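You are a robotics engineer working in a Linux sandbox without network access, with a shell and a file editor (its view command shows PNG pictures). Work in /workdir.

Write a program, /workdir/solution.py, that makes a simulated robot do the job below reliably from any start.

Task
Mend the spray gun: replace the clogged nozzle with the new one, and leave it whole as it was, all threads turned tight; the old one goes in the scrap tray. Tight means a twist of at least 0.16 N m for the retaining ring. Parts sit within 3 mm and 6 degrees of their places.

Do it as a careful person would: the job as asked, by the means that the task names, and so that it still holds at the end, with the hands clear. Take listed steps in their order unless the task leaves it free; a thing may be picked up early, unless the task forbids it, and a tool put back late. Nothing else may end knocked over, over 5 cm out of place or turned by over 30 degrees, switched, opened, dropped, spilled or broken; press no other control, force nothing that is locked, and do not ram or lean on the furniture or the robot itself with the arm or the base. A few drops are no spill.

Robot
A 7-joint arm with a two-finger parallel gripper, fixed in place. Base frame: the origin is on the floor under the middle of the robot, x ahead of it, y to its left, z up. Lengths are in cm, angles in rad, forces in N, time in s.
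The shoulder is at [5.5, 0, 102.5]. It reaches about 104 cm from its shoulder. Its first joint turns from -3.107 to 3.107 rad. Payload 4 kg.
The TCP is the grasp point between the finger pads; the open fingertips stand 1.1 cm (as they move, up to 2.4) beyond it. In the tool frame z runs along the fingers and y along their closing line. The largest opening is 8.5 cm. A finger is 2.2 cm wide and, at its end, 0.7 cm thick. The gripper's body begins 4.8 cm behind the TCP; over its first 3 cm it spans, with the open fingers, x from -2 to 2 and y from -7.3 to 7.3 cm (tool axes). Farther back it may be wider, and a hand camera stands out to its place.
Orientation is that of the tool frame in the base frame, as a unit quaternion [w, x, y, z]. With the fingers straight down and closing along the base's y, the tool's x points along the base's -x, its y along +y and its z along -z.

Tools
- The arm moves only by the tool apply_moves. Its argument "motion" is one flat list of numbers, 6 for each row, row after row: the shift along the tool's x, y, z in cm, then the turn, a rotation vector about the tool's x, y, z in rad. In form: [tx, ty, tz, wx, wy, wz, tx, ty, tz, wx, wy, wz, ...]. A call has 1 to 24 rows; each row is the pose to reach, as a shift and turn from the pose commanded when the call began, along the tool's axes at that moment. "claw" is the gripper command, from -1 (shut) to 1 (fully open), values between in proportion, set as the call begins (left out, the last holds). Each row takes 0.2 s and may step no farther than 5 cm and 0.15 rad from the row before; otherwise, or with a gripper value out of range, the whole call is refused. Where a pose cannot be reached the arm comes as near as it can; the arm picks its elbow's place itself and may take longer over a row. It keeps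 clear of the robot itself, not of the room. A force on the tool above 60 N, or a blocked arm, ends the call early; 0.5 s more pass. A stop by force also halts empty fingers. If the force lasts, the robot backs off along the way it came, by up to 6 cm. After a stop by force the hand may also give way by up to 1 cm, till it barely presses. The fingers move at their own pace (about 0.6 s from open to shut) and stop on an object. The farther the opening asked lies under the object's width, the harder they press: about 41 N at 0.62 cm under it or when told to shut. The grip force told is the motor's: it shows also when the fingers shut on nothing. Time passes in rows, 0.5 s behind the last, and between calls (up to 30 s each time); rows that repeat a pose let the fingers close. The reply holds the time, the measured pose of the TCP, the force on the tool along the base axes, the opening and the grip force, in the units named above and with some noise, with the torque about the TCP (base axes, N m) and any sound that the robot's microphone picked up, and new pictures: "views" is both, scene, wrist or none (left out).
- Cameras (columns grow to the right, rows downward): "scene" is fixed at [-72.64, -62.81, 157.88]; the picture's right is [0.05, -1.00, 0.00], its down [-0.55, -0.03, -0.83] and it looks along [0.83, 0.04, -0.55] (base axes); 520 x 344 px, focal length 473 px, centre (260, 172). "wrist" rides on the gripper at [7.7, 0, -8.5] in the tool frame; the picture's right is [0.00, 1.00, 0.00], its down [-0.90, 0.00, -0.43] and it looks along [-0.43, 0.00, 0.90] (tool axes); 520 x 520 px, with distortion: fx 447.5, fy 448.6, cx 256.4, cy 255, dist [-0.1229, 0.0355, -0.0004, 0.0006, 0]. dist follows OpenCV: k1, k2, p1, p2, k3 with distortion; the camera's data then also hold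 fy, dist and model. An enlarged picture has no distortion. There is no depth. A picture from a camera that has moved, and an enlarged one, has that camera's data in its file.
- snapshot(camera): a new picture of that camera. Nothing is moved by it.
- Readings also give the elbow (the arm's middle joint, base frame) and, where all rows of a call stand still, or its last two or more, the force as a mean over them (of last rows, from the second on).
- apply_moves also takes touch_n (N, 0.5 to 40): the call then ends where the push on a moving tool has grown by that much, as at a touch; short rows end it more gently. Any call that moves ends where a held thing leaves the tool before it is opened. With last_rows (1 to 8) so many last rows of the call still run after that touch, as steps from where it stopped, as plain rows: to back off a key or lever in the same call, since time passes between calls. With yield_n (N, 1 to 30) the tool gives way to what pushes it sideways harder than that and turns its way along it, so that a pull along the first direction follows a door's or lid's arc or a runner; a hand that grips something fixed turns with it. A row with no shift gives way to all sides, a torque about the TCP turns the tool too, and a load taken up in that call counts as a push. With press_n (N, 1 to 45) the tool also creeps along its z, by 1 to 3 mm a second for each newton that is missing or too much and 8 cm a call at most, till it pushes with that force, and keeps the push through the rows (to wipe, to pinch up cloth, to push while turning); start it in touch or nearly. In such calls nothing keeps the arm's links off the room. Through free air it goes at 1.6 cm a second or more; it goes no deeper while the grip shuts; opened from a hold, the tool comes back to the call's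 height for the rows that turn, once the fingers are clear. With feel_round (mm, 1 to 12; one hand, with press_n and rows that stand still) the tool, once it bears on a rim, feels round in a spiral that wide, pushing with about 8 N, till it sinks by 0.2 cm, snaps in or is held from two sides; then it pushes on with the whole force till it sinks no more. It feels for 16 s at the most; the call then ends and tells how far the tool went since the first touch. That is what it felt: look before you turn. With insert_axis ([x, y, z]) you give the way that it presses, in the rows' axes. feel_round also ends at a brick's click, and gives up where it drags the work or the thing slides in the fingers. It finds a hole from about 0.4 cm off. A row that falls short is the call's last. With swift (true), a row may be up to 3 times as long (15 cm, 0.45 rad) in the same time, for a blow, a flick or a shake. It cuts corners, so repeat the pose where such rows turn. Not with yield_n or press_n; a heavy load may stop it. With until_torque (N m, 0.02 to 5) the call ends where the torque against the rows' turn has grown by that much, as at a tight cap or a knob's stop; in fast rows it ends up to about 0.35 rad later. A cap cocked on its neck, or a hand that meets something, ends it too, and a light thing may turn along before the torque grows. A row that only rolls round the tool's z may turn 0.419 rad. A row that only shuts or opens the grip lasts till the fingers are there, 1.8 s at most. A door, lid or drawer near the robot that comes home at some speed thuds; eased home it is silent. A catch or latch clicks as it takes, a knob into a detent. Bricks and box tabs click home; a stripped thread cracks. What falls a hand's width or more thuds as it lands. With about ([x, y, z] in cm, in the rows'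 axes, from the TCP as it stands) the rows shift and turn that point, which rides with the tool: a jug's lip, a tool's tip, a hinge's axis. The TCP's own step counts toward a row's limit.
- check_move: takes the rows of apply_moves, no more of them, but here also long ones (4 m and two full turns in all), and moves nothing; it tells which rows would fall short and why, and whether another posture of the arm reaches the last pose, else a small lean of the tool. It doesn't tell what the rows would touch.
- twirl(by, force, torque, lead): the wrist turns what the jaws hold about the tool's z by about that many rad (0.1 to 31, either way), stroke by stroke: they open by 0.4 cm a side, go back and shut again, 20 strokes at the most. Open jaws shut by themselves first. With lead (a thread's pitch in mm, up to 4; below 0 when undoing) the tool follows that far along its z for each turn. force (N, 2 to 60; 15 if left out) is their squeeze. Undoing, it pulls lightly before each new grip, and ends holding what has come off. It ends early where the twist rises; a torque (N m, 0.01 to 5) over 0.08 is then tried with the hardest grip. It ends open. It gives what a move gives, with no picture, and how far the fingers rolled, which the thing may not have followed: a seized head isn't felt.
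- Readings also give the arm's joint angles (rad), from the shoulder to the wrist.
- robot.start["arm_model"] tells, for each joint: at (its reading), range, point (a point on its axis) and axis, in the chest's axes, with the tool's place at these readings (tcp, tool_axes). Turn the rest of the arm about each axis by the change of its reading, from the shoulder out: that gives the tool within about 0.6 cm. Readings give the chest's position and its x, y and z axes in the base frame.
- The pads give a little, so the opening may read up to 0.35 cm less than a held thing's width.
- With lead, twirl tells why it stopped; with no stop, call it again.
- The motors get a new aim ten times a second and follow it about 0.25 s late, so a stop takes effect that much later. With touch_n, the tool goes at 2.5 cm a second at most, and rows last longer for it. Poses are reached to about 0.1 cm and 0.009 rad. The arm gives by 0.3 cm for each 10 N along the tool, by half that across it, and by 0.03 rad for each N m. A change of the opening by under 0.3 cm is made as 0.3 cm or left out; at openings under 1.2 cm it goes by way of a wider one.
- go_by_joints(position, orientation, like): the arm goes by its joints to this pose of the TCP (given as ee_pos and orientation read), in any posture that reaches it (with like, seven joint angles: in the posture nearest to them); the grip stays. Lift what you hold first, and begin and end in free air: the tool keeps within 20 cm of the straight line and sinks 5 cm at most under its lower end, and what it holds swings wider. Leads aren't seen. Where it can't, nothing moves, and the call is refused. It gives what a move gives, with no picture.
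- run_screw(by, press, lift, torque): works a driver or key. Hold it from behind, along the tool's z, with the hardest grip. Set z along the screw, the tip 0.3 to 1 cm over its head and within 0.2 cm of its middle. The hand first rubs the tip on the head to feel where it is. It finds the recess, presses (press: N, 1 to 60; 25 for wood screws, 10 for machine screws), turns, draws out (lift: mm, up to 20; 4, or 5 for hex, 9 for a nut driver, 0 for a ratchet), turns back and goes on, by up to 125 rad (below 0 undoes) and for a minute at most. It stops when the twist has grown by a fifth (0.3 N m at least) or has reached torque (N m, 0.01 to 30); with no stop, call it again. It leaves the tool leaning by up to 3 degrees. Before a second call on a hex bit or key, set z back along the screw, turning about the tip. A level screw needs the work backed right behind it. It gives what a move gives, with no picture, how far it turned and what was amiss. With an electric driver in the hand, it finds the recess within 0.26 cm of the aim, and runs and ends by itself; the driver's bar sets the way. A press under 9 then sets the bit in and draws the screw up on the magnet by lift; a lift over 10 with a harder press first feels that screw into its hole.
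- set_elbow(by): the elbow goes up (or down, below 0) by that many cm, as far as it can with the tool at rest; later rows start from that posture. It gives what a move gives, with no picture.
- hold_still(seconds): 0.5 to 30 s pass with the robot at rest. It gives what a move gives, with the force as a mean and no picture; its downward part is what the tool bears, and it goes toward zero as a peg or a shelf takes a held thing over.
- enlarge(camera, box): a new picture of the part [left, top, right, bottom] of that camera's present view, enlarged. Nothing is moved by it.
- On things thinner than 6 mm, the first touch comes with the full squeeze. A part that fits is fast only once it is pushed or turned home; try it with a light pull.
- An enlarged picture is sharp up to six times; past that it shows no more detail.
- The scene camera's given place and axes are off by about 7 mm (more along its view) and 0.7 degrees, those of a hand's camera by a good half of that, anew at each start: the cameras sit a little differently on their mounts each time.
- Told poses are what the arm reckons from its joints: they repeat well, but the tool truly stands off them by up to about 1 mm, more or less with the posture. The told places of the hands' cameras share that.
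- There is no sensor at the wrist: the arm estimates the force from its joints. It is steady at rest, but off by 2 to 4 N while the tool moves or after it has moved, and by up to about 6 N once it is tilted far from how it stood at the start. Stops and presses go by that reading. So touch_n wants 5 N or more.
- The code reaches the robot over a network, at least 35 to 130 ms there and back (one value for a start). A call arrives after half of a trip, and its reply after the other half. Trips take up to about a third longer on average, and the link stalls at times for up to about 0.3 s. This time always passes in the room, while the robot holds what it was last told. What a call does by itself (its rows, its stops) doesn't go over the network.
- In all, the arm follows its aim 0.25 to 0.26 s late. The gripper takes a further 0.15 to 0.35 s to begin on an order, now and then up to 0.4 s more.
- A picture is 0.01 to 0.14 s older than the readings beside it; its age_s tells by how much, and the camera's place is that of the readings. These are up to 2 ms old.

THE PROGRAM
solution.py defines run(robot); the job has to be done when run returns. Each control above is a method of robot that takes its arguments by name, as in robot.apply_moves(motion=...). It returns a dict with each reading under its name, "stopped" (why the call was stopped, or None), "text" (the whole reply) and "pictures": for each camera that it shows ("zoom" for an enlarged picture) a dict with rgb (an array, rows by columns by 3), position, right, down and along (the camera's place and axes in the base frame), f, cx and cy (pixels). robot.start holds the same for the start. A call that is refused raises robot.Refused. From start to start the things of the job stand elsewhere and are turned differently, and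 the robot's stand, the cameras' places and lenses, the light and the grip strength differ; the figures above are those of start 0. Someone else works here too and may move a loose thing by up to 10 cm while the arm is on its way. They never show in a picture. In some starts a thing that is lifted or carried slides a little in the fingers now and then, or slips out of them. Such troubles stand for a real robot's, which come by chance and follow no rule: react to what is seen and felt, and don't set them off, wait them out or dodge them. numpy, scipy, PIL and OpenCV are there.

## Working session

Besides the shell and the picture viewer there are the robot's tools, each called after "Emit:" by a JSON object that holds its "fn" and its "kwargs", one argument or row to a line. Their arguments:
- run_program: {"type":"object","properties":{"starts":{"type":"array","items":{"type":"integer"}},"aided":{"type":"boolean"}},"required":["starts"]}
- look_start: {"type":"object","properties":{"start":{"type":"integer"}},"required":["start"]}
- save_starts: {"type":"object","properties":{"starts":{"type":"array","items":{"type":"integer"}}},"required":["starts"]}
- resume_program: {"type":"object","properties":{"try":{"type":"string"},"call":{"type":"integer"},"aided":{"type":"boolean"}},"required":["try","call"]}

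Start 0 reads:
time: 0.0
ee_pos: [7.22, -36.9, 111.44]
orientation: [0.0, 0.0, 1.0, 0.0]
ft_force: [0.0, 0.0, 0.0]
moment: [0.0, 0.0, 0.0]
grip_width: 8.53
finger_force: 0.0
joint angles: [-1.539, 0.133, 0.002, 1.496, 0.0, 1.515, -1.6]
elbow: [5.6, -5.6, 144.22]
chest position: [-0.0, -0.01, 102.49]
chest axes: [[1.0, 0.0, 0.0], [0.0, 1.0, 0.0], [0.0, 0.0, 1.0]]
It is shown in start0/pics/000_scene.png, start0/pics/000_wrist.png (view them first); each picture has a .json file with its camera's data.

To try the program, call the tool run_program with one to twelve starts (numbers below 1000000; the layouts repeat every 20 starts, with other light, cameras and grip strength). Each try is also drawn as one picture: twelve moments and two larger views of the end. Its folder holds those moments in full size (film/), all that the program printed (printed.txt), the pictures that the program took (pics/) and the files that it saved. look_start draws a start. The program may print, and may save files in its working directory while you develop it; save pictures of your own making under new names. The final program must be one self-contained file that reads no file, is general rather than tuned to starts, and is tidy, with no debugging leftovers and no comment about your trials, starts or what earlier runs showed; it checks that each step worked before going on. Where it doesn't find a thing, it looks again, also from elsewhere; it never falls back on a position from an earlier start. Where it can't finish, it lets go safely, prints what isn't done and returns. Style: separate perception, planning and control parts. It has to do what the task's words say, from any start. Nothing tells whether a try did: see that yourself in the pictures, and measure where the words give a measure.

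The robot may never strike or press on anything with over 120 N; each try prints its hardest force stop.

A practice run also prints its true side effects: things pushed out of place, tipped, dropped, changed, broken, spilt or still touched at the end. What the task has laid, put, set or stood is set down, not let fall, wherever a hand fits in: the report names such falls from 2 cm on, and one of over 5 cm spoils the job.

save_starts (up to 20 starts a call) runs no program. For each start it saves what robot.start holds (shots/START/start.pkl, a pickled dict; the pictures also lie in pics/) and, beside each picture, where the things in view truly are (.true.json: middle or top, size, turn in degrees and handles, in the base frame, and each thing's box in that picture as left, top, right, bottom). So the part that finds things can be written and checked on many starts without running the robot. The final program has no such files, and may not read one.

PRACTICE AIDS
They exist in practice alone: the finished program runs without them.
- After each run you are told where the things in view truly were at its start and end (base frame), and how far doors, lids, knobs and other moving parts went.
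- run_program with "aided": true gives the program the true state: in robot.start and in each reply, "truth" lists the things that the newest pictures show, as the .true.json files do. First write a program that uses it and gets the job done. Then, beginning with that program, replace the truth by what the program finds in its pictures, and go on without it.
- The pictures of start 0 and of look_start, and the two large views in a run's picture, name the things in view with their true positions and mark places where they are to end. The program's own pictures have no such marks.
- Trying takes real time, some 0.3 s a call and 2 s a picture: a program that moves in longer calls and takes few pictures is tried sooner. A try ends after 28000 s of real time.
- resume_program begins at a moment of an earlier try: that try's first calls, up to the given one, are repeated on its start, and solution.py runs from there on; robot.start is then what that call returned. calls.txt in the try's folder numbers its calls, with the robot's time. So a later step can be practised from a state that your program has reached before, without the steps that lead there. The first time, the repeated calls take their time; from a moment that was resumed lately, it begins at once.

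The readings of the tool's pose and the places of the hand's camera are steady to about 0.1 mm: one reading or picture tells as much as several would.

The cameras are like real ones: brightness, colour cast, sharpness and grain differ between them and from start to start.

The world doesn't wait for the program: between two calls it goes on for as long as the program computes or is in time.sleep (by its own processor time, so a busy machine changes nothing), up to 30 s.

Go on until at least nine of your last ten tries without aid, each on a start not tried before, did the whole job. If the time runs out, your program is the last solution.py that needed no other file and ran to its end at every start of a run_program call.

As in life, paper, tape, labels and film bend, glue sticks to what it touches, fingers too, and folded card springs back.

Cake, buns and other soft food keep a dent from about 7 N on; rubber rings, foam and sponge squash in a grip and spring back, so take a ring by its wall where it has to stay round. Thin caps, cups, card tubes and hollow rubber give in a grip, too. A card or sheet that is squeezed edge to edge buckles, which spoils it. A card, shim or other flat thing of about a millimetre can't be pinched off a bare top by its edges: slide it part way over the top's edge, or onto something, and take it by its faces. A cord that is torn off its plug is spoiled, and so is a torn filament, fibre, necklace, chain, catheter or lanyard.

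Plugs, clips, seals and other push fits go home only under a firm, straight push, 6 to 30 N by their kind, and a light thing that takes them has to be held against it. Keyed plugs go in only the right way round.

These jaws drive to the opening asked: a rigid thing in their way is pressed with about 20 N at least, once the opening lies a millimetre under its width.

```bash
cd /workdir; ls -laR . | head -50; cat start0/pics/*.json; nproc; free -g; python3 -c "import cv2, scipy, numpy; print(cv2.__version__, scipy.__version__, numpy.__version__)"
```

```text
.:
total 16
drwxr-xr-x  4 agent agent 4096 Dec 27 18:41 .
drwxr-xr-x 22 root  root  4096 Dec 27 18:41 ..
drwxr-xr-x  2 agent agent 4096 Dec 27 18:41 pics
drwxr-xr-x  3 agent agent 4096 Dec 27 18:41 start0

./pics:
total 8
drwxr-xr-x 2 agent agent 4096 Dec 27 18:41 .
drwxr-xr-x 4 agent agent 4096 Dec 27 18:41 ..

./start0:
total 12
drwxr-xr-x 3 agent agent 4096 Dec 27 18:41 .
drwxr-xr-x 4 agent agent 4096 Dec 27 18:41 ..
drwxr-xr-x 2 agent agent 4096 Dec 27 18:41 pics

./start0/pics:
total 620
drwxr-xr-x 2 agent agent   4096 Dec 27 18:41 .
drwxr-xr-x 3 agent agent   4096 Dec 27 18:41 ..
-rw-r--r-- 1 agent agent    197 Jan  1  1970 000_scene.json
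-rw-r--r-- 1 agent agent 280895 Jan  1  1970 000_scene.png
-rw-r--r-- 1 agent agent    273 Jan  1  1970 000_wrist.json
-rw-r--r-- 1 agent agent 334978 Jan  1  1970 000_wrist.png
{"position": [-72.64, -62.81, 157.88], "right": [0.0516, -0.9987, 0.0], "down": [-0.5534, -0.0286, -0.8324], "along": [0.8313, 0.043, -0.5542], "f": 472.6, "cx": 260.0, "cy": 172.0, "age_s": 0.034}{"position": [-0.47, -36.85, 119.91], "right": [-0.0007, 1.0, 0.0006], "down": [0.9031, 0.0004, 0.4295], "along": [0.4295, 0.0008, -0.9031], "f": 447.5, "cx": 256.4, "cy": 255.0, "fy": 448.6, "dist": [-0.1229, 0.0355, -0.0004, 0.0006, 0], "model": "radial", "age_s": 0.035}2
               total        used        free      shared  buff/cache   available
Mem:               3           0           3           0           0           3
Swap:              0           0           0
4.12.0 1.16.1 2.3.5
```

View /workdir/start0/pics/000_scene.png

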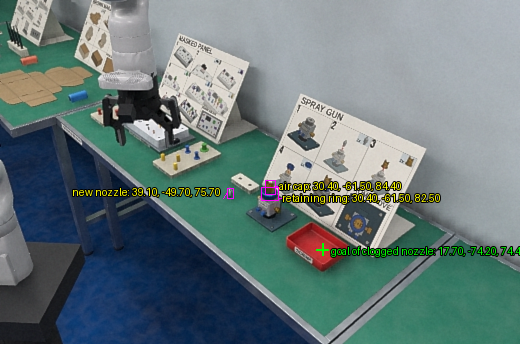

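View /workdir/start0/pics/000_wrist.png

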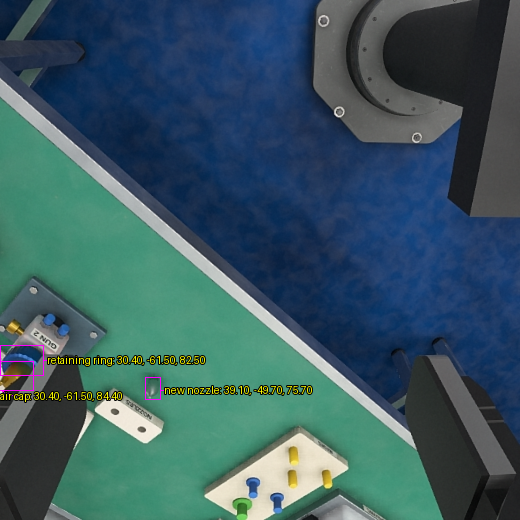

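Emit:
{"fn": "save_starts", "kwargs": {
  "starts": [0,1,2,3,4,5,6,7,8,9,10,11,12,13,14,15,16,17,18,19]
}}

```text
shots/0: start.pkl, pics/000_scene.true.json, pics/000_wrist.true.json
shots/1: start.pkl, pics/000_scene.true.json, pics/000_wrist.true.json
shots/2: start.pkl, pics/000_scene.true.json, pics/000_wrist.true.json
shots/3: start.pkl, pics/000_scene.true.json, pics/000_wrist.true.json
shots/4: start.pkl, pics/000_scene.true.json, pics/000_wrist.true.json
shots/5: start.pkl, pics/000_scene.true.json, pics/000_wrist.true.json
shots/6: start.pkl, pics/000_scene.true.json, pics/000_wrist.true.json
shots/7: start.pkl, pics/000_scene.true.json, pics/000_wrist.true.json
shots/8: start.pkl, pics/000_scene.true.json, pics/000_wrist.true.json
shots/9: start.pkl, pics/000_scene.true.json, pics/000_wrist.true.json
shots/10: start.pkl, pics/000_scene.true.json, pics/000_wrist.true.json
shots/11: start.pkl, pics/000_scene.true.json, pics/000_wrist.true.json
shots/12: start.pkl, pics/000_scene.true.json, pics/000_wrist.true.json
shots/13: start.pkl, pics/000_scene.true.json, pics/000_wrist.true.json
shots/14: start.pkl, pics/000_scene.true.json, pics/000_wrist.true.json
shots/15: start.pkl, pics/000_scene.true.json, pics/000_wrist.true.json
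shots/16: start.pkl, pics/000_scene.true.json, pics/000_wrist.true.json
shots/17: start.pkl, pics/000_scene.true.json, pics/000_wrist.true.json
shots/18: start.pkl, pics/000_scene.true.json, pics/000_wrist.true.json
shots/19: start.pkl, pics/000_scene.true.json, pics/000_wrist.true.json
```

Emit:
{"fn": "look_start", "kwargs": {
  "start": 1
}}

```text
time: 0.0
ee_pos: [40.49, -21.93, 109.7]
orientation: [0.0, 0.001, 1.0, -0.001]
ft_force: [0.0, 0.0, 0.0]
moment: [0.0, 0.0, 0.0]
grip_width: 8.51
finger_force: 0.0
joint angles: [-0.131, 0.243, 0.579, 1.449, -0.131, 1.489, -2.435]
elbow: [16.19, -1.99, 143.2]
chest position: [0.01, -0.0, 102.49]
chest axes: [[1.0, -0.0002, 0.0], [0.0002, 1.0, 0.0], [0.0, 0.0, 1.0]]
pictures: runs/002_start1/pics/000_scene.png, runs/002_start1/pics/000_wrist.png
```

```bash
cd /workdir; ls -R shots/0 runs; cat shots/0/pics/*.true.json; echo; python3 -c "
import pickle
d=pickle.load(open('shots/0/start.pkl','rb'))
for k,v in d.items():
    if k=='pictures':
        for c,p in v.items(): print(c,{a:(b if a!='rgb' else b.shape) for a,b in p.items()})
    else: print(k,v)
"
```

```text
runs:
002_start1

runs/002_start1:
pics

runs/002_start1/pics:
000_scene.json
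000_scene.png
000_wrist.json
000_wrist.png

shots/0:
pics
start.pkl

shots/0/pics:
000_scene.json
000_scene.png
000_scene.true.json
000_wrist.json
000_wrist.png
000_wrist.true.json
{"time_s": 0.0, "things": [{"name": "new nozzle", "centre": [39.1, -49.7, 75.7], "size": [1.6, 1.6, 3.5], "yaw": 118.0, "tilt": 0, "foot_top_z": [74.0, 77.5], "box": [227, 188, 233, 198]}, {"name": "air cap", "centre": [30.4, -61.5, 84.4], "size": [3.4, 3.4, 3.6], "yaw": -135.0, "tilt": 0, "foot_top_z": [82.6, 86.2], "box": [265, 180, 275, 194]}, {"name": "retaining ring", "centre": [30.4, -61.5, 82.5], "size": [4.5, 4.5, 1.7], "yaw": -135.0, "tilt": 0, "foot_top_z": [81.6, 83.3], "box": [261, 187, 278, 200]}, {"name": "scrap tray", "top": [17.7, -74.2, 74.4], "size": [11.6, 8.6], "yaw": -135.0}]}{"time_s": 0.0, "things": [{"name": "new nozzle", "centre": [39.1, -49.7, 75.7], "size": [1.6, 1.6, 3.5], "yaw": 118.0, "tilt": 0, "foot_top_z": [74.0, 77.5], "box": [145, 377, 160, 399]}, {"name": "air cap", "centre": [30.4, -61.5, 84.4], "size": [3.4, 3.4, 3.6], "yaw": -135.0, "tilt": 0, "foot_top_z": [82.6, 86.2], "box": [-4, 361, 33, 390]}, {"name": "retaining ring", "centre": [30.4, -61.5, 82.5], "size": [4.5, 4.5, 1.7], "yaw": -135.0, "tilt": 0, "foot_top_z": [81.6, 83.3], "box": [0, 345, 43, 375]}, {"name": "scrap tray", "top": [17.7, -74.2, 74.4], "size": [11.6, 8.6], "yaw": -135.0}]}
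stopped None
text time: 0.0
ee_pos: [7.22, -36.9, 111.44]
orientation: [0.0, 0.0, 1.0, 0.0]
ft_force: [0.0, 0.0, 0.0]
moment: [0.0, 0.0, 0.0]
grip_width: 8.53
finger_force: 0.0
joint angles: [-1.539, 0.133, 0.002, 1.496, 0.0, 1.515, -1.6]
elbow: [5.6, -5.6, 144.22]
chest position: [-0.0, -0.01, 102.49]
chest axes: [[1.0, 0.0, 0.0], [0.0, 1.0, 0.0], [0.0, 0.0, 1.0]]
time 0.0
ee_pos [7.22, -36.9, 111.44]
orientation [0.0, 0.0, 1.0, 0.0]
ft_force [0.0, 0.0, 0.0]
moment [0.0, 0.0, 0.0]
grip_width 8.53
finger_force 0.0
joint angles [-1.539, 0.133, 0.002, 1.496, 0.0, 1.515, -1.6]
elbow [5.6, -5.6, 144.22]
chest position [-0.0, -0.01, 102.49]
chest axes [[1.0, 0.0, 0.0], [0.0, 1.0, 0.0], [0.0, 0.0, 1.0]]
scene {'position': array([-72.64, -62.81, 157.88]), 'right': array([ 0.0516, -0.9987,  0.    ]), 'down': array([-0.5534, -0.0286, -0.8324]), 'along': array([ 0.8313,  0.043 , -0.5542]), 'f': 472.6, 'cx': 260.0, 'cy': 172.0, 'age_s': 0.034, 'rgb': (344, 520, 3)}
wrist {'position': array([ -0.47, -36.85, 119.91]), 'right': array([-7.e-04,  1.e+00,  6.e-04]), 'down': array([9.031e-01, 4.000e-04, 4.295e-01]), 'along': array([ 4.295e-01,  8.000e-04, -9.031e-01]), 'f': 447.5, 'cx': 256.4, 'cy': 255.0, 'fy': 448.6, 'dist': array([-0.1229,  0.0355, -0.0004,  0.0006,  0.    ]), 'model': 'radial', 'age_s': 0.035, 'rgb': (520, 520, 3)}
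arm_model {'at': [-1.53886, 0.13247, 0.00244, 1.4954, -0.00017, 1.51425, -1.60047], 'range': [[-3.05433, 3.05433], [-2.19911, 2.19911], [-3.05433, 3.05433], [0.03491, 2.53073], [-3.05433, 3.05433], [-2.04204, 2.04204], [-3.05433, 3.05433]], 'point': [[6.0, 0.0, -12.84], [5.46, -0.02, 0.0], [4.91, -2.81, 20.85], [5.64, -5.57, 41.71], [6.89, -26.35, 40.52], [7.22, -36.92, 39.92], [7.23, -36.92, 23.17]], 'axis': [[0.0, 0.0, 1.0], [0.9995, 0.0319, 0.0], [-0.0042, 0.132, -0.9912], [0.9996, 0.0295, -0.0003], [-0.0294, 0.9979, 0.057], [0.9996, 0.0295, -0.0002], [0.0002, -0.0004, 1.0]], 'slides': [False, False, False, False, False, False, False], 'tcp': [7.23, -36.91, 8.97], 'tool_axes': [[-1.0, 0.0002, 0.0002], [0.0002, 1.0, 0.0004], [-0.0002, 0.0004, -1.0]]}
```

```bash
cd /workdir; mkdir -p w; python3 -c "
from PIL import Image
for part in range(2):
    W=Image.new('RGB',(520*3,344*4))
    for i in range(10):
        s=part*10+i
        W.paste(Image.open(f'shots/{s}/pics/000_scene.png'),((i%3)*520,(i//3)*344))
    W.save(f'w/scenes{part}.png')
"
python3 -c "
import pickle,json
for s in range(20):
    d=pickle.load(open(f'shots/{s}/start.pkl','rb'))
    print(s,d['ee_pos'],d['chest position'] if 'chest position' in d else '', d['pictures']['scene']['position'], d['pictures']['scene']['f'])
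    t=json.load(open(f'shots/{s}/pics/000_scene.true.json'))
    print('   ',t)
"
```

```text
0 [7.22, -36.9, 111.44] [-0.0, -0.01, 102.49] [-72.64 -62.81 157.88] 472.6
    {'time_s': 0.0, 'things': [{'name': 'new nozzle', 'centre': [39.1, -49.7, 75.7], 'size': [1.6, 1.6, 3.5], 'yaw': 118.0, 'tilt': 0, 'foot_top_z': [74.0, 77.5], 'box': [227, 188, 233, 198]}, {'name': 'air cap', 'centre': [30.4, -61.5, 84.4], 'size': [3.4, 3.4, 3.6], 'yaw': -135.0, 'tilt': 0, 'foot_top_z': [82.6, 86.2], 'box': [265, 180, 275, 194]}, {'name': 'retaining ring', 'centre': [30.4, -61.5, 82.5], 'size': [4.5, 4.5, 1.7], 'yaw': -135.0, 'tilt': 0, 'foot_top_z': [81.6, 83.3], 'box': [261, 187, 278, 200]}, {'name': 'scrap tray', 'top': [17.7, -74.2, 74.4], 'size': [11.6, 8.6], 'yaw': -135.0}]}
1 [40.49, -21.93, 109.7] [0.01, -0.0, 102.49] [-45.59 -77.15 134.32] 429.9
    {'time_s': 0.0, 'things': [{'name': 'new nozzle', 'centre': [18.3, -46.1, 75.7], 'size': [1.6, 1.6, 3.5], 'yaw': -67.0, 'tilt': 0, 'foot_top_z': [74.0, 77.5], 'box': [247, 234, 254, 249]}, {'name': 'air cap', 'centre': [23.3, -54.5, 84.4], 'size': [3.4, 3.4, 3.6], 'yaw': -135.0, 'tilt': 0, 'foot_top_z': [82.6, 86.2], 'box': [291, 194, 305, 213]}, {'name': 'retaining ring', 'centre': [23.3, -54.5, 82.5], 'size': [4.5, 4.5, 1.7], 'yaw': -135.0, 'tilt': 0, 'foot_top_z': [81.6, 83.3], 'box': [286, 204, 309, 222]}, {'name': 'scrap tray', 'top': [10.6, -67.2, 74.4], 'size': [11.6, 8.6], 'yaw': -135.0}, {'name': 'masking cap', 'centre': [43.8, -24.1, 76.6], 'size': [1.3, 1.3, 2.4], 'yaw': -135.0, 'tilt': 0, 'foot_top_z': [75.4, 77.8], 'box': [216, 157, 221, 167]}, {'name': 'masking cap', 'centre': [48.8, -24.1, 76.6], 'size': [1.3, 1.3, 2.4], 'yaw': -135.0, 'tilt': 0, 'foot_top_z': [75.4, 77.8], 'box': [225, 149, 229, 159]}, {'name': 'masking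 cap', 'centre': [48.9, -19.0, 76.6], 'size': [1.3, 1.3, 2.4], 'yaw': -135.0, 'tilt': 0, 'foot_top_z': [75.4, 77.8], 'box': [209, 146, 214, 155]}, {'name': 'medium masking plug', 'centre': [50.8, -29.8, 76.1], 'size': [2.1, 2.1, 3.3], 'yaw': -135.0, 'tilt': 0, 'foot_top_z': [74.5, 77.8], 'box': [245, 150, 252, 160]}, {'name': 'medium masking plug', 'centre': [54.5, -26.1, 76.1], 'size': [2.1, 2.1, 3.3], 'yaw': -135.0, 'tilt': 0, 'foot_top_z': [74.5, 77.8], 'box': [239, 142, 246, 152]}, {'name': 'large masking plug', 'centre': [56.2, -31.5, 76.1], 'size': [3.1, 3.1, 3.3], 'yaw': -135.0, 'tilt': 0, 'foot_top_z': [74.5, 77.8], 'box': [256, 143, 267, 154]}]}
2 [14.3, -40.53, 106.02] [-0.02, 0.0, 102.47] [-41.81 -80.79 134.66] 456.8
    {'time_s': 0.0, 'things': [{'name': 'new nozzle', 'centre': [34.4, -54.5, 75.7], 'size': [1.6, 1.6, 3.5], 'yaw': -167.0, 'tilt': 0, 'foot_top_z': [74.0, 77.5], 'box': [297, 186, 304, 200]}, {'name': 'air cap', 'centre': [23.3, -54.5, 84.4], 'size': [3.4, 3.4, 3.6], 'yaw': -135.0, 'tilt': 0, 'foot_top_z': [82.6, 86.2], 'box': [274, 176, 288, 196]}, {'name': 'retaining ring', 'centre': [23.3, -54.5, 82.5], 'size': [4.5, 4.5, 1.7], 'yaw': -135.0, 'tilt': 0, 'foot_top_z': [81.6, 83.3], 'box': [269, 187, 293, 205]}, {'name': 'scrap tray', 'top': [10.6, -67.2, 74.4], 'size': [11.6, 8.6], 'yaw': -135.0}, {'name': 'scrap tray', 'centre': [10.6, -67.2, 75.5], 'size': [13.0, 10.0, 3.0], 'yaw': -135.0, 'tilt': 0, 'foot_top_z': [74.0, 77.0], 'box': [279, 250, 364, 329]}, {'name': 'masking cap', 'centre': [43.8, -24.1, 76.6], 'size': [1.3, 1.3, 2.4], 'yaw': -135.0, 'tilt': 0, 'foot_top_z': [75.4, 77.8], 'box': [201, 136, 207, 146]}]}
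3 [19.89, -41.4, 103.74] [-0.0, -0.01, 102.48] [ 37.43  10.67 146.5 ] 472.6
    {'time_s': 0.0, 'things': [{'name': 'new nozzle', 'centre': [26.1, -33.0, 75.7], 'size': [1.6, 1.6, 3.5], 'yaw': 165.0, 'tilt': 0, 'foot_top_z': [74.0, 77.5], 'box': [235, 278, 245, 292]}, {'name': 'air cap', 'centre': [30.4, -40.3, 84.4], 'size': [3.4, 3.4, 3.6], 'yaw': -135.0, 'tilt': 0, 'foot_top_z': [82.6, 86.2], 'box': [191, 217, 208, 240]}, {'name': 'retaining ring', 'centre': [30.4, -40.3, 82.5], 'size': [4.5, 4.5, 1.7], 'yaw': -135.0, 'tilt': 0, 'foot_top_z': [81.6, 83.3], 'box': [187, 225, 214, 250]}, {'name': 'scrap tray', 'top': [17.7, -53.0, 74.4], 'size': [11.6, 8.6], 'yaw': -135.0}, {'name': 'scrap tray', 'centre': [17.7, -53.0, 75.5], 'size': [13.0, 10.0, 3.0], 'yaw': -135.0, 'tilt': 0, 'foot_top_z': [74.0, 77.0], 'box': [212, 163, 282, 227]}, {'name': 'leaflet', 'centre': [39.3, -61.9, 87.3], 'size': [42.0, 19.3, 26.5], 'yaw': -129.0, 'tilt': 0, 'foot_top_z': [74.0, 100.5], 'box': [0, 30, 217, 293]}]}
4 [46.53, -28.11, 109.67] [0.01, 0.0, 102.48] [-34.24 -53.01 153.04] 415.4
    {'time_s': 0.0, 'things': [{'name': 'new nozzle', 'centre': [30.5, -51.9, 75.7], 'size': [1.6, 1.6, 3.5], 'yaw': -157.0, 'tilt': 0, 'foot_top_z': [74.0, 77.5], 'box': [270, 196, 277, 207]}, {'name': 'air cap', 'centre': [19.8, -50.9, 84.4], 'size': [3.4, 3.4, 3.6], 'yaw': -135.0, 'tilt': 0, 'foot_top_z': [82.6, 86.2], 'box': [261, 204, 274, 222]}, {'name': 'retaining ring', 'centre': [19.8, -50.9, 82.5], 'size': [4.5, 4.5, 1.7], 'yaw': -135.0, 'tilt': 0, 'foot_top_z': [81.6, 83.3], 'box': [257, 210, 278, 230]}, {'name': 'scrap tray', 'top': [7.1, -63.6, 74.4], 'size': [11.6, 8.6], 'yaw': -135.0}, {'name': 'medium masking plug', 'centre': [47.3, -26.2, 76.1], 'size': [2.1, 2.1, 3.3], 'yaw': -135.0, 'tilt':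 0, 'foot_top_z': [74.5, 77.8], 'box': [177, 142, 185, 153]}, {'name': 'masking cap', 'centre': [45.3, -20.5, 76.6], 'size': [1.3, 1.3, 2.4], 'yaw': -135.0, 'tilt': 0, 'foot_top_z': [75.4, 77.8], 'box': [155, 147, 161, 156]}, {'name': 'medium masking plug', 'centre': [51.0, -22.6, 76.1], 'size': [2.1, 2.1, 3.3], 'yaw': -135.0, 'tilt': 0, 'foot_top_z': [74.5, 77.8], 'box': [167, 133, 175, 143]}, {'name': 'large masking plug', 'centre': [52.7, -27.9, 76.1], 'size': [3.1, 3.1, 3.3], 'yaw': -135.0, 'tilt': 0, 'foot_top_z': [74.5, 77.8], 'box': [185, 129, 197, 141]}, {'name': 'masking cap', 'centre': [40.2, -20.6, 76.6], 'size': [1.3, 1.3, 2.4], 'yaw': -135.0, 'tilt': 0, 'foot_top_z': [75.4, 77.8], 'box': [151, 160, 157, 169]}, {'name': 'masking cap', 'centre': [45.3, -15.5, 76.6], 'size': [1.3, 1.3, 2.4], 'yaw': -135.0, 'tilt': 0, 'foot_top_z': [75.4, 77.8], 'box': [137, 146, 143, 155]}, {'name': 'leaflet', 'centre': [80.2, -23.6, 87.3], 'size': [42.0, 19.3, 26.5], 'yaw': -135.0, 'tilt': 0, 'foot_top_z': [74.0, 100.5], 'box': [135, 0, 257, 128]}]}
5 [33.63, -31.36, 109.01] [0.01, 0.01, 102.48] [-34.79 -54.65 143.23] 472.6
    {'time_s': 0.0, 'things': [{'name': 'new nozzle', 'centre': [40.7, -35.0, 75.7], 'size': [1.6, 1.6, 3.5], 'yaw': -88.0, 'tilt': 0, 'foot_top_z': [74.0, 77.5], 'box': [237, 187, 245, 200]}, {'name': 'air cap', 'centre': [33.9, -50.9, 84.4], 'size': [3.4, 3.4, 3.6], 'yaw': -135.0, 'tilt': 0, 'foot_top_z': [82.6, 86.2], 'box': [306, 182, 321, 202]}, {'name': 'retaining ring', 'centre': [33.9, -50.9, 82.5], 'size': [4.5, 4.5, 1.7], 'yaw': -135.0, 'tilt': 0, 'foot_top_z': [81.6, 83.3], 'box': [301, 192, 325, 212]}, {'name': 'scrap tray', 'top': [21.2, -63.6, 74.4], 'size': [11.6, 8.6], 'yaw': -135.0}, {'name': 'masking cap', 'centre': [54.4, -20.6, 76.6], 'size':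 [1.3, 1.3, 2.4], 'yaw': -135.0, 'tilt': 0, 'foot_top_z': [75.4, 77.8], 'box': [193, 141, 199, 152]}, {'name': 'leaflet', 'centre': [51.9, -59.8, 87.3], 'size': [42.0, 19.3, 26.5], 'yaw': -136.0, 'tilt': 0, 'foot_top_z': [74.0, 100.5], 'box': [273, 34, 487, 258]}, {'name': 'masking cap', 'centre': [59.4, -20.5, 76.6], 'size': [1.3, 1.3, 2.4], 'yaw': -135.0, 'tilt': 0, 'foot_top_z': [75.4, 77.8], 'box': [199, 130, 205, 140]}, {'name': 'medium masking plug', 'centre': [61.4, -26.2, 76.1], 'size': [2.1, 2.1, 3.3], 'yaw': -135.0, 'tilt': 0, 'foot_top_z': [74.5, 77.8], 'box': [222, 127, 230, 139]}, {'name': 'masking cap', 'centre': [59.5, -15.5, 76.6], 'size': [1.3, 1.3, 2.4], 'yaw': -135.0, 'tilt': 0, 'foot_top_z': [75.4, 77.8], 'box': [180, 127, 186, 138]}]}
6 [30.15, -34.7, 107.2] [-0.0, 0.01, 102.47] [-68.47 -49.42 161.98] 472.6
    {'time_s': 0.0, 'things': [{'name': 'new nozzle', 'centre': [18.4, -51.1, 75.7], 'size': [1.6, 1.6, 3.5], 'yaw': 53.0, 'tilt': 0, 'foot_top_z': [74.0, 77.5], 'box': [268, 241, 274, 252]}, {'name': 'air cap', 'centre': [33.9, -50.9, 84.4], 'size': [3.4, 3.4, 3.6], 'yaw': -135.0, 'tilt': 0, 'foot_top_z': [82.6, 86.2], 'box': [266, 176, 276, 190]}, {'name': 'retaining ring', 'centre': [33.9, -50.9, 82.5], 'size': [4.5, 4.5, 1.7], 'yaw': -135.0, 'tilt': 0, 'foot_top_z': [81.6, 83.3], 'box': [263, 183, 279, 196]}, {'name': 'scrap tray', 'top': [21.2, -63.6, 74.4], 'size': [11.6, 8.6], 'yaw': -135.0}, {'name': 'leaflet', 'centre': [49.4, -61.3, 87.3], 'size': [42.0, 19.3, 26.5], 'yaw': -139.0, 'tilt': 0, 'foot_top_z': [74.0, 100.5], 'box': [238, 76, 381, 228]}, {'name': 'masking cap', 'centre': [54.4, -20.6, 76.6], 'size': [1.3, 1.3, 2.4], 'yaw': -135.0, 'tilt': 0, 'foot_top_z': [75.4, 77.8], 'box': [173, 160, 178, 168]}, {'name': 'scrap tray', 'centre':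 [21.2, -63.6, 75.5], 'size': [13.0, 10.0, 3.0], 'yaw': -135.0, 'tilt': 0, 'foot_top_z': [74.0, 77.0], 'box': [289, 216, 350, 265]}, {'name': 'masking cap', 'centre': [59.4, -20.5, 76.6], 'size': [1.3, 1.3, 2.4], 'yaw': -135.0, 'tilt': 0, 'foot_top_z': [75.4, 77.8], 'box': [176, 151, 180, 159]}, {'name': 'medium masking plug', 'centre': [61.4, -26.2, 76.1], 'size': [2.1, 2.1, 3.3], 'yaw': -135.0, 'tilt': 0, 'foot_top_z': [74.5, 77.8], 'box': [193, 148, 199, 156]}]}
7 [1.66, -43.72, 110.29] [-0.0, -0.0, 102.48] [ 62.42  20.99 132.79] 472.3
    {'time_s': 0.0, 'things': [{'name': 'new nozzle', 'centre': [53.7, -32.6, 75.7], 'size': [1.6, 1.6, 3.5], 'yaw': -114.0, 'tilt': 0, 'foot_top_z': [74.0, 77.5], 'box': [167, 302, 178, 320]}, {'name': 'air cap', 'centre': [33.9, -43.8, 84.4], 'size': [3.4, 3.4, 3.6], 'yaw': -135.0, 'tilt': 0, 'foot_top_z': [82.6, 86.2], 'box': [249, 190, 264, 211]}, {'name': 'retaining ring', 'centre': [33.9, -43.8, 82.5], 'size': [4.5, 4.5, 1.7], 'yaw': -135.0, 'tilt': 0, 'foot_top_z': [81.6, 83.3], 'box': [244, 202, 269, 221]}, {'name': 'scrap tray', 'top': [21.2, -56.6, 74.4], 'size': [11.6, 8.6], 'yaw': -135.0}, {'name': 'scrap tray', 'centre': [21.2, -56.6, 75.5], 'size': [13.0, 10.0, 3.0], 'yaw': -135.0, 'tilt': 0, 'foot_top_z': [74.0, 77.0], 'box': [260, 169, 315, 217]}]}
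8 [-8.98, -36.51, 111.25] [-0.02, -0.0, 102.49] [-37.27 -60.09 150.65] 472.6
    {'time_s': 0.0, 'things': [{'name': 'new nozzle', 'centre': [16.8, -49.4, 75.7], 'size': [1.6, 1.6, 3.5], 'yaw': -32.0, 'tilt': 0, 'foot_top_z': [74.0, 77.5], 'box': [256, 249, 265, 262]}, {'name': 'air cap', 'centre': [26.9, -50.9, 84.4], 'size': [3.4, 3.4, 3.6], 'yaw': -135.0, 'tilt': 0, 'foot_top_z': [82.6, 86.2], 'box': [271, 177, 285, 197]}, {'name': 'retaining ring', 'centre': [26.9, -50.9, 82.5], 'size': [4.5, 4.5, 1.7], 'yaw': -135.0, 'tilt': 0, 'foot_top_z': [81.6, 83.3], 'box': [266, 186, 290, 206]}, {'name': 'scrap tray', 'top': [14.1, -63.6, 74.4], 'size': [11.6, 8.6], 'yaw': -135.0}]}
9 [28.06, -36.51, 105.0] [-0.01, 0.0, 102.47] [-63.5  -60.58 174.29] 472.6
    {'time_s': 0.0, 'things': [{'name': 'new nozzle', 'centre': [20.5, -43.2, 75.7], 'size': [1.6, 1.6, 3.5], 'yaw': 173.0, 'tilt': 0, 'foot_top_z': [74.0, 77.5], 'box': [244, 220, 250, 229]}, {'name': 'air cap', 'centre': [26.9, -50.9, 84.4], 'size': [3.4, 3.4, 3.6], 'yaw': -135.0, 'tilt': 0, 'foot_top_z': [82.6, 86.2], 'box': [274, 181, 285, 196]}, {'name': 'retaining ring', 'centre': [26.9, -50.9, 82.5], 'size': [4.5, 4.5, 1.7], 'yaw': -135.0, 'tilt': 0, 'foot_top_z': [81.6, 83.3], 'box': [271, 188, 288, 202]}, {'name': 'scrap tray', 'top': [14.1, -63.6, 74.4], 'size': [11.6, 8.6], 'yaw': -135.0}, {'name': 'masking cap', 'centre': [47.3, -20.6, 76.6], 'size': [1.3, 1.3, 2.4], 'yaw': -135.0, 'tilt': 0, 'foot_top_z': [75.4, 77.8], 'box': [191, 146, 195, 154]}, {'name': 'medium masking plug', 'centre': [54.4, -26.2, 76.1], 'size': [2.1, 2.1, 3.3], 'yaw': -135.0, 'tilt': 0, 'foot_top_z': [74.5, 77.8], 'box': [213, 134, 219, 143]}, {'name': 'leaflet', 'centre': [41.5, -69.6, 87.3], 'size': [42.0, 19.3, 26.5], 'yaw': -135.0, 'tilt':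 0, 'foot_top_z': [74.0, 100.5], 'box': [279, 75, 438, 247]}, {'name': 'scrap tray', 'centre': [14.1, -63.6, 75.5], 'size': [13.0, 10.0, 3.0], 'yaw': -135.0, 'tilt': 0, 'foot_top_z': [74.0, 77.0], 'box': [290, 227, 351, 282]}, {'name': 'large masking plug', 'centre': [59.7, -27.9, 76.1], 'size': [3.1, 3.1, 3.3], 'yaw': -135.0, 'tilt': 0, 'foot_top_z': [74.5, 77.8], 'box': [220, 124, 229, 134]}, {'name': 'medium masking plug', 'centre': [58.0, -22.6, 76.1], 'size': [2.1, 2.1, 3.3], 'yaw': -135.0, 'tilt': 0, 'foot_top_z': [74.5, 77.8], 'box': [205, 126, 211, 135]}]}
10 [35.01, -29.76, 104.82] [-0.0, -0.01, 102.47] [-42.78 -73.22 144.83] 472.6
    {'time_s': 0.0, 'things': [{'name': 'new nozzle', 'centre': [17.7, -55.7, 75.7], 'size': [1.6, 1.6, 3.5], 'yaw': 168.0, 'tilt': 0, 'foot_top_z': [74.0, 77.5], 'box': [237, 224, 245, 239]}, {'name': 'air cap', 'centre': [23.3, -61.5, 84.4], 'size': [3.4, 3.4, 3.6], 'yaw': -135.0, 'tilt': 0, 'foot_top_z': [82.6, 86.2], 'box': [269, 173, 284, 193]}, {'name': 'retaining ring', 'centre': [23.3, -61.5, 82.5], 'size': [4.5, 4.5, 1.7], 'yaw': -135.0, 'tilt': 0, 'foot_top_z': [81.6, 83.3], 'box': [265, 182, 288, 202]}, {'name': 'scrap tray', 'top': [10.6, -74.2, 74.4], 'size': [11.6, 8.6], 'yaw': -135.0}, {'name': 'masking cap', 'centre': [43.8, -31.2, 76.6], 'size': [1.3, 1.3, 2.4], 'yaw': -135.0, 'tilt': 0, 'foot_top_z': [75.4, 77.8], 'box': [166, 129, 172, 140]}, {'name': 'masking cap', 'centre': [48.8, -31.1, 76.6], 'size': [1.3, 1.3, 2.4], 'yaw': -135.0, 'tilt': 0, 'foot_top_z': [75.4, 77.8], 'box': [173, 118, 179, 128]}, {'name': 'masking cap', 'centre': [48.9, -26.1, 76.6], 'size': [1.3, 1.3, 2.4], 'yaw': -135.0, 'tilt': 0, 'foot_top_z': [75.4, 77.8], 'box': [154, 115, 160, 126]}, {'name': 'medium masking plug', 'centre': [50.8, -36.9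, 76.1], 'size': [2.1, 2.1, 3.3], 'yaw': -135.0, 'tilt': 0, 'foot_top_z': [74.5, 77.8], 'box': [196, 116, 205, 127]}, {'name': 'medium masking plug', 'centre': [54.5, -33.2, 76.1], 'size': [2.1, 2.1, 3.3], 'yaw': -135.0, 'tilt': 0, 'foot_top_z': [74.5, 77.8], 'box': [187, 106, 195, 118]}, {'name': 'large masking plug', 'centre': [56.2, -38.5, 76.1], 'size': [3.1, 3.1, 3.3], 'yaw': -135.0, 'tilt': 0, 'foot_top_z': [74.5, 77.8], 'box': [207, 105, 219, 118]}]}
11 [2.74, -37.54, 112.83] [0.01, -0.0, 102.47] [ 28.41  11.04 147.77] 472.6
    {'time_s': 0.0, 'things': [{'name': 'new nozzle', 'centre': [36.0, -44.9, 75.7], 'size': [1.6, 1.6, 3.5], 'yaw': 0.0, 'tilt': 0, 'foot_top_z': [74.0, 77.5], 'box': [178, 246, 188, 260]}, {'name': 'air cap', 'centre': [26.9, -43.8, 84.4], 'size': [3.4, 3.4, 3.6], 'yaw': -135.0, 'tilt': 0, 'foot_top_z': [82.6, 86.2], 'box': [222, 210, 238, 231]}, {'name': 'retaining ring', 'centre': [26.9, -43.8, 82.5], 'size': [4.5, 4.5, 1.7], 'yaw': -135.0, 'tilt': 0, 'foot_top_z': [81.6, 83.3], 'box': [217, 218, 243, 241]}, {'name': 'scrap tray', 'top': [14.1, -56.6, 74.4], 'size': [11.6, 8.6], 'yaw': -135.0}, {'name': 'scrap tray', 'centre': [14.1, -56.6, 75.5], 'size': [13.0, 10.0, 3.0], 'yaw': -135.0, 'tilt': 0, 'foot_top_z': [74.0, 77.0], 'box': [251, 166, 323, 229]}]}
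12 [34.08, -30.87, 104.54] [0.0, -0.02, 102.48] [-30.23 -54.01 153.26] 472.6
    {'time_s': 0.0, 'things': [{'name': 'new nozzle', 'centre': [26.9, -39.4, 75.7], 'size': [1.6, 1.6, 3.5], 'yaw': 135.0, 'tilt': 0, 'foot_top_z': [74.0, 77.5], 'box': [231, 196, 239, 209]}, {'name': 'air cap', 'centre': [26.9, -50.9, 84.4], 'size': [3.4, 3.4, 3.6], 'yaw': -135.0, 'tilt': 0, 'foot_top_z': [82.6, 86.2], 'box': [286, 172, 301, 192]}, {'name': 'retaining ring', 'centre': [26.9, -50.9, 82.5], 'size': [4.5, 4.5, 1.7], 'yaw': -135.0, 'tilt': 0, 'foot_top_z': [81.6, 83.3], 'box': [281, 179, 306, 201]}, {'name': 'scrap tray', 'top': [14.1, -63.6, 74.4], 'size': [11.6, 8.6], 'yaw': -135.0}, {'name': 'masking cap', 'centre': [47.3, -20.6, 76.6], 'size': [1.3, 1.3, 2.4], 'yaw': -135.0, 'tilt': 0, 'foot_top_z': [75.4, 77.8], 'box': [170, 114, 177, 125]}, {'name': 'masking cap', 'centre': [52.3, -20.5, 76.6], 'size': [1.3, 1.3, 2.4], 'yaw': -135.0, 'tilt': 0, 'foot_top_z': [75.4, 77.8], 'box': [176, 100, 182, 111]}, {'name': 'medium masking plug', 'centre': [54.4, -26.2, 76.1], 'size': [2.1, 2.1, 3.3], 'yaw': -135.0, 'tilt': 0, 'foot_top_z': [74.5, 77.8], 'box': [201, 97, 209, 109]}, {'name': 'masking cap', 'centre': [52.4, -15.5, 76.6], 'size': [1.3, 1.3, 2.4], 'yaw': -135.0, 'tilt': 0, 'foot_top_z': [75.4, 77.8], 'box': [156, 98, 163, 108]}, {'name': 'medium masking plug', 'centre': [58.0, -22.6, 76.1], 'size': [2.1, 2.1, 3.3], 'yaw': -135.0, 'tilt': 0, 'foot_top_z': [74.5, 77.8], 'box': [190, 86, 198, 98]}, {'name': 'large masking plug', 'centre': [59.7, -27.9, 76.1], 'size': [3.1, 3.1, 3.3], 'yaw': -135.0, 'tilt': 0, 'foot_top_z': [74.5, 77.8], 'box': [211, 83, 223, 97]}, {'name': 'leaflet', 'centre': [39.2, -67.2, 87.3], 'size': [42.0, 19.3, 26.5], 'yaw': -130.0, 'tilt': 0, 'foot_top_z':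 [74.0, 100.5], 'box': [276, 19, 520, 271]}]}
13 [44.12, -31.62, 105.85] [-0.0, 0.02, 102.47] [-60.47 -76.61 171.82] 472.6
    {'time_s': 0.0, 'things': [{'name': 'new nozzle', 'centre': [27.3, -40.9, 75.7], 'size': [1.6, 1.6, 3.5], 'yaw': 45.0, 'tilt': 0, 'foot_top_z': [74.0, 77.5], 'box': [240, 187, 246, 197]}, {'name': 'air cap', 'centre': [26.9, -58.0, 84.4], 'size': [3.4, 3.4, 3.6], 'yaw': -135.0, 'tilt': 0, 'foot_top_z': [82.6, 86.2], 'box': [296, 177, 307, 191]}, {'name': 'retaining ring', 'centre': [26.9, -58.0, 82.5], 'size': [4.5, 4.5, 1.7], 'yaw': -135.0, 'tilt': 0, 'foot_top_z': [81.6, 83.3], 'box': [293, 183, 310, 198]}, {'name': 'scrap tray', 'top': [14.1, -70.7, 74.4], 'size': [11.6, 8.6], 'yaw': -135.0}, {'name': 'masking cap', 'centre': [47.3, -27.7, 76.6], 'size': [1.3, 1.3, 2.4], 'yaw': -135.0, 'tilt': 0, 'foot_top_z': [75.4, 77.8], 'box': [224, 134, 228, 142]}, {'name': 'masking cap', 'centre': [52.3, -27.6, 76.6], 'size': [1.3, 1.3, 2.4], 'yaw': -135.0, 'tilt': 0, 'foot_top_z': [75.4, 77.8]}, {'name': 'medium masking plug', 'centre': [54.4, -33.3, 76.1], 'size': [2.1, 2.1, 3.3], 'yaw': -135.0, 'tilt': 0, 'foot_top_z': [74.5, 77.8], 'box': [247, 125, 254, 133]}, {'name': 'masking cap', 'centre': [52.4, -22.6, 76.6], 'size': [1.3, 1.3, 2.4], 'yaw': -135.0, 'tilt': 0, 'foot_top_z': [75.4, 77.8]}, {'name': 'medium masking plug', 'centre': [58.0, -29.6, 76.1], 'size': [2.1, 2.1, 3.3], 'yaw': -135.0, 'tilt': 0, 'foot_top_z': [74.5, 77.8], 'box': [241, 116, 247, 125]}, {'name': 'large masking plug', 'centre': [59.7, -35.0, 76.1], 'size': [3.1, 3.1, 3.3], 'yaw': -135.0, 'tilt': 0, 'foot_top_z': [74.5, 77.8], 'box': [256, 116, 265, 126]}, {'name': 'leaflet', 'centre': [50.0, -65.0, 87.3], 'size': [42.0, 19.3, 26.5], 'yaw': -130.0, 'tilt': 0, 'foot_top_z': [74.0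, 100.5], 'box': [279, 54, 425, 221]}]}
14 [36.06, -28.52, 114.48] [-0.01, -0.01, 102.47] [ 38.81  17.98 141.98] 472.6
    {'time_s': 0.0, 'things': [{'name': 'new nozzle', 'centre': [31.2, -30.7, 75.7], 'size': [1.6, 1.6, 3.5], 'yaw': 111.0, 'tilt': 0, 'foot_top_z': [74.0, 77.5], 'box': [231, 288, 240, 304]}, {'name': 'air cap', 'centre': [30.4, -47.4, 84.4], 'size': [3.4, 3.4, 3.6], 'yaw': -135.0, 'tilt': 0, 'foot_top_z': [82.6, 86.2], 'box': [215, 181, 230, 202]}, {'name': 'retaining ring', 'centre': [30.4, -47.4, 82.5], 'size': [4.5, 4.5, 1.7], 'yaw': -135.0, 'tilt': 0, 'foot_top_z': [81.6, 83.3], 'box': [210, 191, 235, 212]}, {'name': 'scrap tray', 'top': [17.7, -60.1, 74.4], 'size': [11.6, 8.6], 'yaw': -135.0}, {'name': 'masking cap', 'centre': [50.8, -17.1, 76.6], 'size': [1.3, 1.3, 2.4], 'yaw': -135.0, 'tilt': 0, 'foot_top_z': [75.4, 77.8]}, {'name': 'masking cap', 'centre': [55.9, -17.0, 76.6], 'size': [1.3, 1.3, 2.4], 'yaw': -135.0, 'tilt': 0, 'foot_top_z': [75.4, 77.8]}, {'name': 'medium masking plug', 'centre': [57.9, -22.7, 76.1], 'size': [2.1, 2.1, 3.3], 'yaw': -135.0, 'tilt': 0, 'foot_top_z': [74.5, 77.8]}]}
15 [30.15, -34.8, 106.84] [-0.02, 0.01, 102.49] [-47.74 -52.06 134.58] 472.6
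    {'time_s': 0.0, 'things': [{'name': 'new nozzle', 'centre': [19.8, -27.9, 75.7], 'size': [1.6, 1.6, 3.5], 'yaw': -87.0, 'tilt': 0, 'foot_top_z': [74.0, 77.5], 'box': [242, 237, 251, 253]}, {'name': 'air cap', 'centre': [26.9, -36.8, 84.4], 'size': [3.4, 3.4, 3.6], 'yaw': -135.0, 'tilt': 0, 'foot_top_z': [82.6, 86.2], 'box': [294, 184, 309, 204]}, {'name': 'retaining ring', 'centre': [26.9, -36.8, 82.5], 'size': [4.5, 4.5, 1.7], 'yaw': -135.0, 'tilt': 0, 'foot_top_z': [81.6, 83.3], 'box': [289, 195, 313, 214]}, {'name': 'clogged nozzle', 'centre': [26.9, -36.8, 83.2], 'size': [1.6, 1.6, 3.5], 'yaw': -135.0, 'tilt': 0, 'foot_top_z': [81.5, 85.0]}, {'name': 'scrap tray', 'top': [14.1, -49.5, 74.4], 'size': [11.6, 8.6], 'yaw': -135.0}, {'name': 'leaflet', 'centre': [41.2, -52.4, 87.3], 'size': [42.0, 19.3, 26.5], 'yaw': -131.0, 'tilt': 0, 'foot_top_z': [74.0, 100.5], 'box': [293, 63, 520, 287]}, {'name': 'scrap tray', 'centre': [14.1, -49.5, 75.5], 'size': [13.0, 10.0, 3.0], 'yaw': -135.0, 'tilt': 0, 'foot_top_z': [74.0, 77.0], 'box': [311, 253, 402, 331]}, {'name': 'masking cap', 'centre': [47.3, -6.4, 76.6], 'size': [1.3, 1.3, 2.4], 'yaw': -135.0, 'tilt': 0, 'foot_top_z': [75.4, 77.8], 'box': [198, 153, 203, 163]}]}
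16 [23.78, -29.13, 114.47] [0.01, 0.01, 102.49] [ 30.71   9.55 151.99] 472.6
    {'time_s': 0.0, 'things': [{'name': 'new nozzle', 'centre': [30.9, -47.1, 75.7], 'size': [1.6, 1.6, 3.5], 'yaw': 28.0, 'tilt': 0, 'foot_top_z': [74.0, 77.5], 'box': [181, 222, 190, 235]}, {'name': 'air cap', 'centre': [23.3, -40.3, 84.4], 'size': [3.4, 3.4, 3.6], 'yaw': -135.0, 'tilt': 0, 'foot_top_z': [82.6, 86.2], 'box': [221, 209, 237, 231]}, {'name': 'retaining ring', 'centre': [23.3, -40.3, 82.5], 'size': [4.5, 4.5, 1.7], 'yaw': -135.0, 'tilt': 0, 'foot_top_z': [81.6, 83.3], 'box': [216, 216, 242, 240]}, {'name': 'scrap tray', 'top': [10.6, -53.0, 74.4], 'size': [11.6, 8.6], 'yaw': -135.0}, {'name': 'leaflet', 'centre': [41.4, -54.9, 87.3], 'size': [42.0, 19.3, 26.5], 'yaw': -134.0, 'tilt': 0, 'foot_top_z': [74.0, 100.5], 'box': [0, 46, 224, 318]}]}
17 [-4.56, -37.31, 112.99] [0.01, -0.01, 102.49] [ 39.4    0.41 153.17] 472.6
    {'time_s': 0.0, 'things': [{'name': 'new nozzle', 'centre': [41.0, -39.2, 75.7], 'size': [1.6, 1.6, 3.5], 'yaw': 71.0, 'tilt': 0, 'foot_top_z': [74.0, 77.5], 'box': [154, 290, 164, 302]}, {'name': 'air cap', 'centre': [30.4, -47.4, 84.4], 'size': [3.4, 3.4, 3.6], 'yaw': -135.0, 'tilt': 0, 'foot_top_z': [82.6, 86.2], 'box': [188, 199, 204, 221]}, {'name': 'retaining ring', 'centre': [30.4, -47.4, 82.5], 'size': [4.5, 4.5, 1.7], 'yaw': -135.0, 'tilt': 0, 'foot_top_z': [81.6, 83.3], 'box': [184, 206, 210, 230]}, {'name': 'scrap tray', 'top': [17.7, -60.1, 74.4], 'size': [11.6, 8.6], 'yaw': -135.0}]}
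18 [22.36, -36.69, 110.32] [0.01, 0.01, 102.49] [-74.4  -57.48 171.53] 472.6
    {'time_s': 0.0, 'things': [{'name': 'new nozzle', 'centre': [7.2, -54.3, 75.7], 'size': [1.6, 1.6, 3.5], 'yaw': -129.0, 'tilt': 0, 'foot_top_z': [74.0, 77.5], 'box': [276, 230, 282, 241]}, {'name': 'air cap', 'centre': [16.3, -54.4, 84.4], 'size': [3.4, 3.4, 3.6], 'yaw': -135.0, 'tilt': 0, 'foot_top_z': [82.6, 86.2], 'box': [276, 180, 286, 194]}, {'name': 'retaining ring', 'centre': [16.3, -54.4, 82.5], 'size': [4.5, 4.5, 1.7], 'yaw': -135.0, 'tilt': 0, 'foot_top_z': [81.6, 83.3], 'box': [272, 187, 289, 201]}, {'name': 'scrap tray', 'top': [3.5, -67.2, 74.4], 'size': [11.6, 8.6], 'yaw': -135.0}, {'name': 'masking cap', 'centre': [36.7, -24.1, 76.6], 'size': [1.3, 1.3, 2.4], 'yaw': -135.0, 'tilt': 0, 'foot_top_z': [75.4, 77.8], 'box': [184, 153, 189, 161]}, {'name': 'masking cap', 'centre': [41.7, -24.0, 76.6], 'size': [1.3, 1.3, 2.4], 'yaw': -135.0, 'tilt': 0, 'foot_top_z': [75.4, 77.8], 'box': [187, 143, 192, 151]}, {'name': 'medium masking plug', 'centre': [43.8, -29.8, 76.1], 'size': [2.1, 2.1, 3.3], 'yaw': -135.0, 'tilt': 0, 'foot_top_z': [74.5, 77.8], 'box': [205, 140, 212, 149]}, {'name': 'leaflet', 'centre': [30.7, -66.8, 87.3], 'size': [42.0, 19.3, 26.5], 'yaw': -141.0, 'tilt': 0, 'foot_top_z': [74.0, 100.5], 'box': [258, 69, 406, 239]}, {'name': 'masking cap', 'centre': [41.8, -19.0, 76.6], 'size': [1.3, 1.3, 2.4], 'yaw': -135.0, 'tilt': 0, 'foot_top_z': [75.4, 77.8]}, {'name': 'medium masking plug', 'centre': [47.4, -26.1, 76.1], 'size': [2.1, 2.1, 3.3], 'yaw': -135.0, 'tilt': 0, 'foot_top_z': [74.5, 77.8], 'box': [196, 132, 202, 141]}, {'name': 'large masking plug', 'centre': [49.1, -31.5, 76.1], 'size': [3.1, 3.1, 3.3], 'yaw': -135.0, 'tilt': 0, 'foot_top_z': [74.5, 77.8], 'box':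 [211, 129, 221, 140]}]}
19 [36.52, -27.9, 108.54] [0.02, 0.01, 102.49] [-30.72 -52.18 153.69] 472.6
    {'time_s': 0.0, 'things': [{'name': 'new nozzle', 'centre': [20.1, -72.1, 75.7], 'size': [1.6, 1.6, 3.5], 'yaw': 146.0, 'tilt': 0, 'foot_top_z': [74.0, 77.5], 'box': [356, 231, 365, 244]}, {'name': 'air cap', 'centre': [23.3, -54.5, 84.4], 'size': [3.4, 3.4, 3.6], 'yaw': -135.0, 'tilt': 0, 'foot_top_z': [82.6, 86.2], 'box': [263, 185, 278, 205]}, {'name': 'retaining ring', 'centre': [23.3, -54.5, 82.5], 'size': [4.5, 4.5, 1.7], 'yaw': -135.0, 'tilt': 0, 'foot_top_z': [81.6, 83.3], 'box': [258, 192, 283, 214]}, {'name': 'scrap tray', 'top': [10.6, -67.2, 74.4], 'size': [11.6, 8.6], 'yaw': -135.0}, {'name': 'masking cap', 'centre': [43.8, -24.1, 76.6], 'size': [1.3, 1.3, 2.4], 'yaw': -135.0, 'tilt': 0, 'foot_top_z': [75.4, 77.8], 'box': [132, 138, 139, 149]}, {'name': 'masking cap', 'centre': [48.8, -24.1, 76.6], 'size': [1.3, 1.3, 2.4], 'yaw': -135.0, 'tilt': 0, 'foot_top_z': [75.4, 77.8], 'box': [136, 122, 143, 133]}, {'name': 'masking cap', 'centre': [48.9, -19.0, 76.6], 'size': [1.3, 1.3, 2.4], 'yaw': -135.0, 'tilt': 0, 'foot_top_z': [75.4, 77.8], 'box': [114, 122, 122, 133]}, {'name': 'medium masking plug', 'centre': [50.8, -29.8, 76.1], 'size': [2.1, 2.1, 3.3], 'yaw': -135.0, 'tilt': 0, 'foot_top_z': [74.5, 77.8], 'box': [161, 116, 170, 129]}, {'name': 'medium masking plug', 'centre': [54.5, -26.1, 76.1], 'size': [2.1, 2.1, 3.3], 'yaw': -135.0, 'tilt': 0, 'foot_top_z': [74.5, 77.8], 'box': [148, 106, 157, 118]}, {'name': 'large masking plug', 'centre': [56.2, -31.5, 76.1], 'size': [3.1, 3.1, 3.3], 'yaw': -135.0, 'tilt': 0, 'foot_top_z': [74.5, 77.8], 'box': [169, 101, 182, 115]}, {'name': 'leaflet', 'centre': [46.6, -61.7, 87.3], 'size': [42.0, 19.3, 26.5], 'yaw':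 -139.0, 'tilt': 0, 'foot_top_z': [74.0, 100.5], 'box': [214, 0, 418, 222]}]}
```

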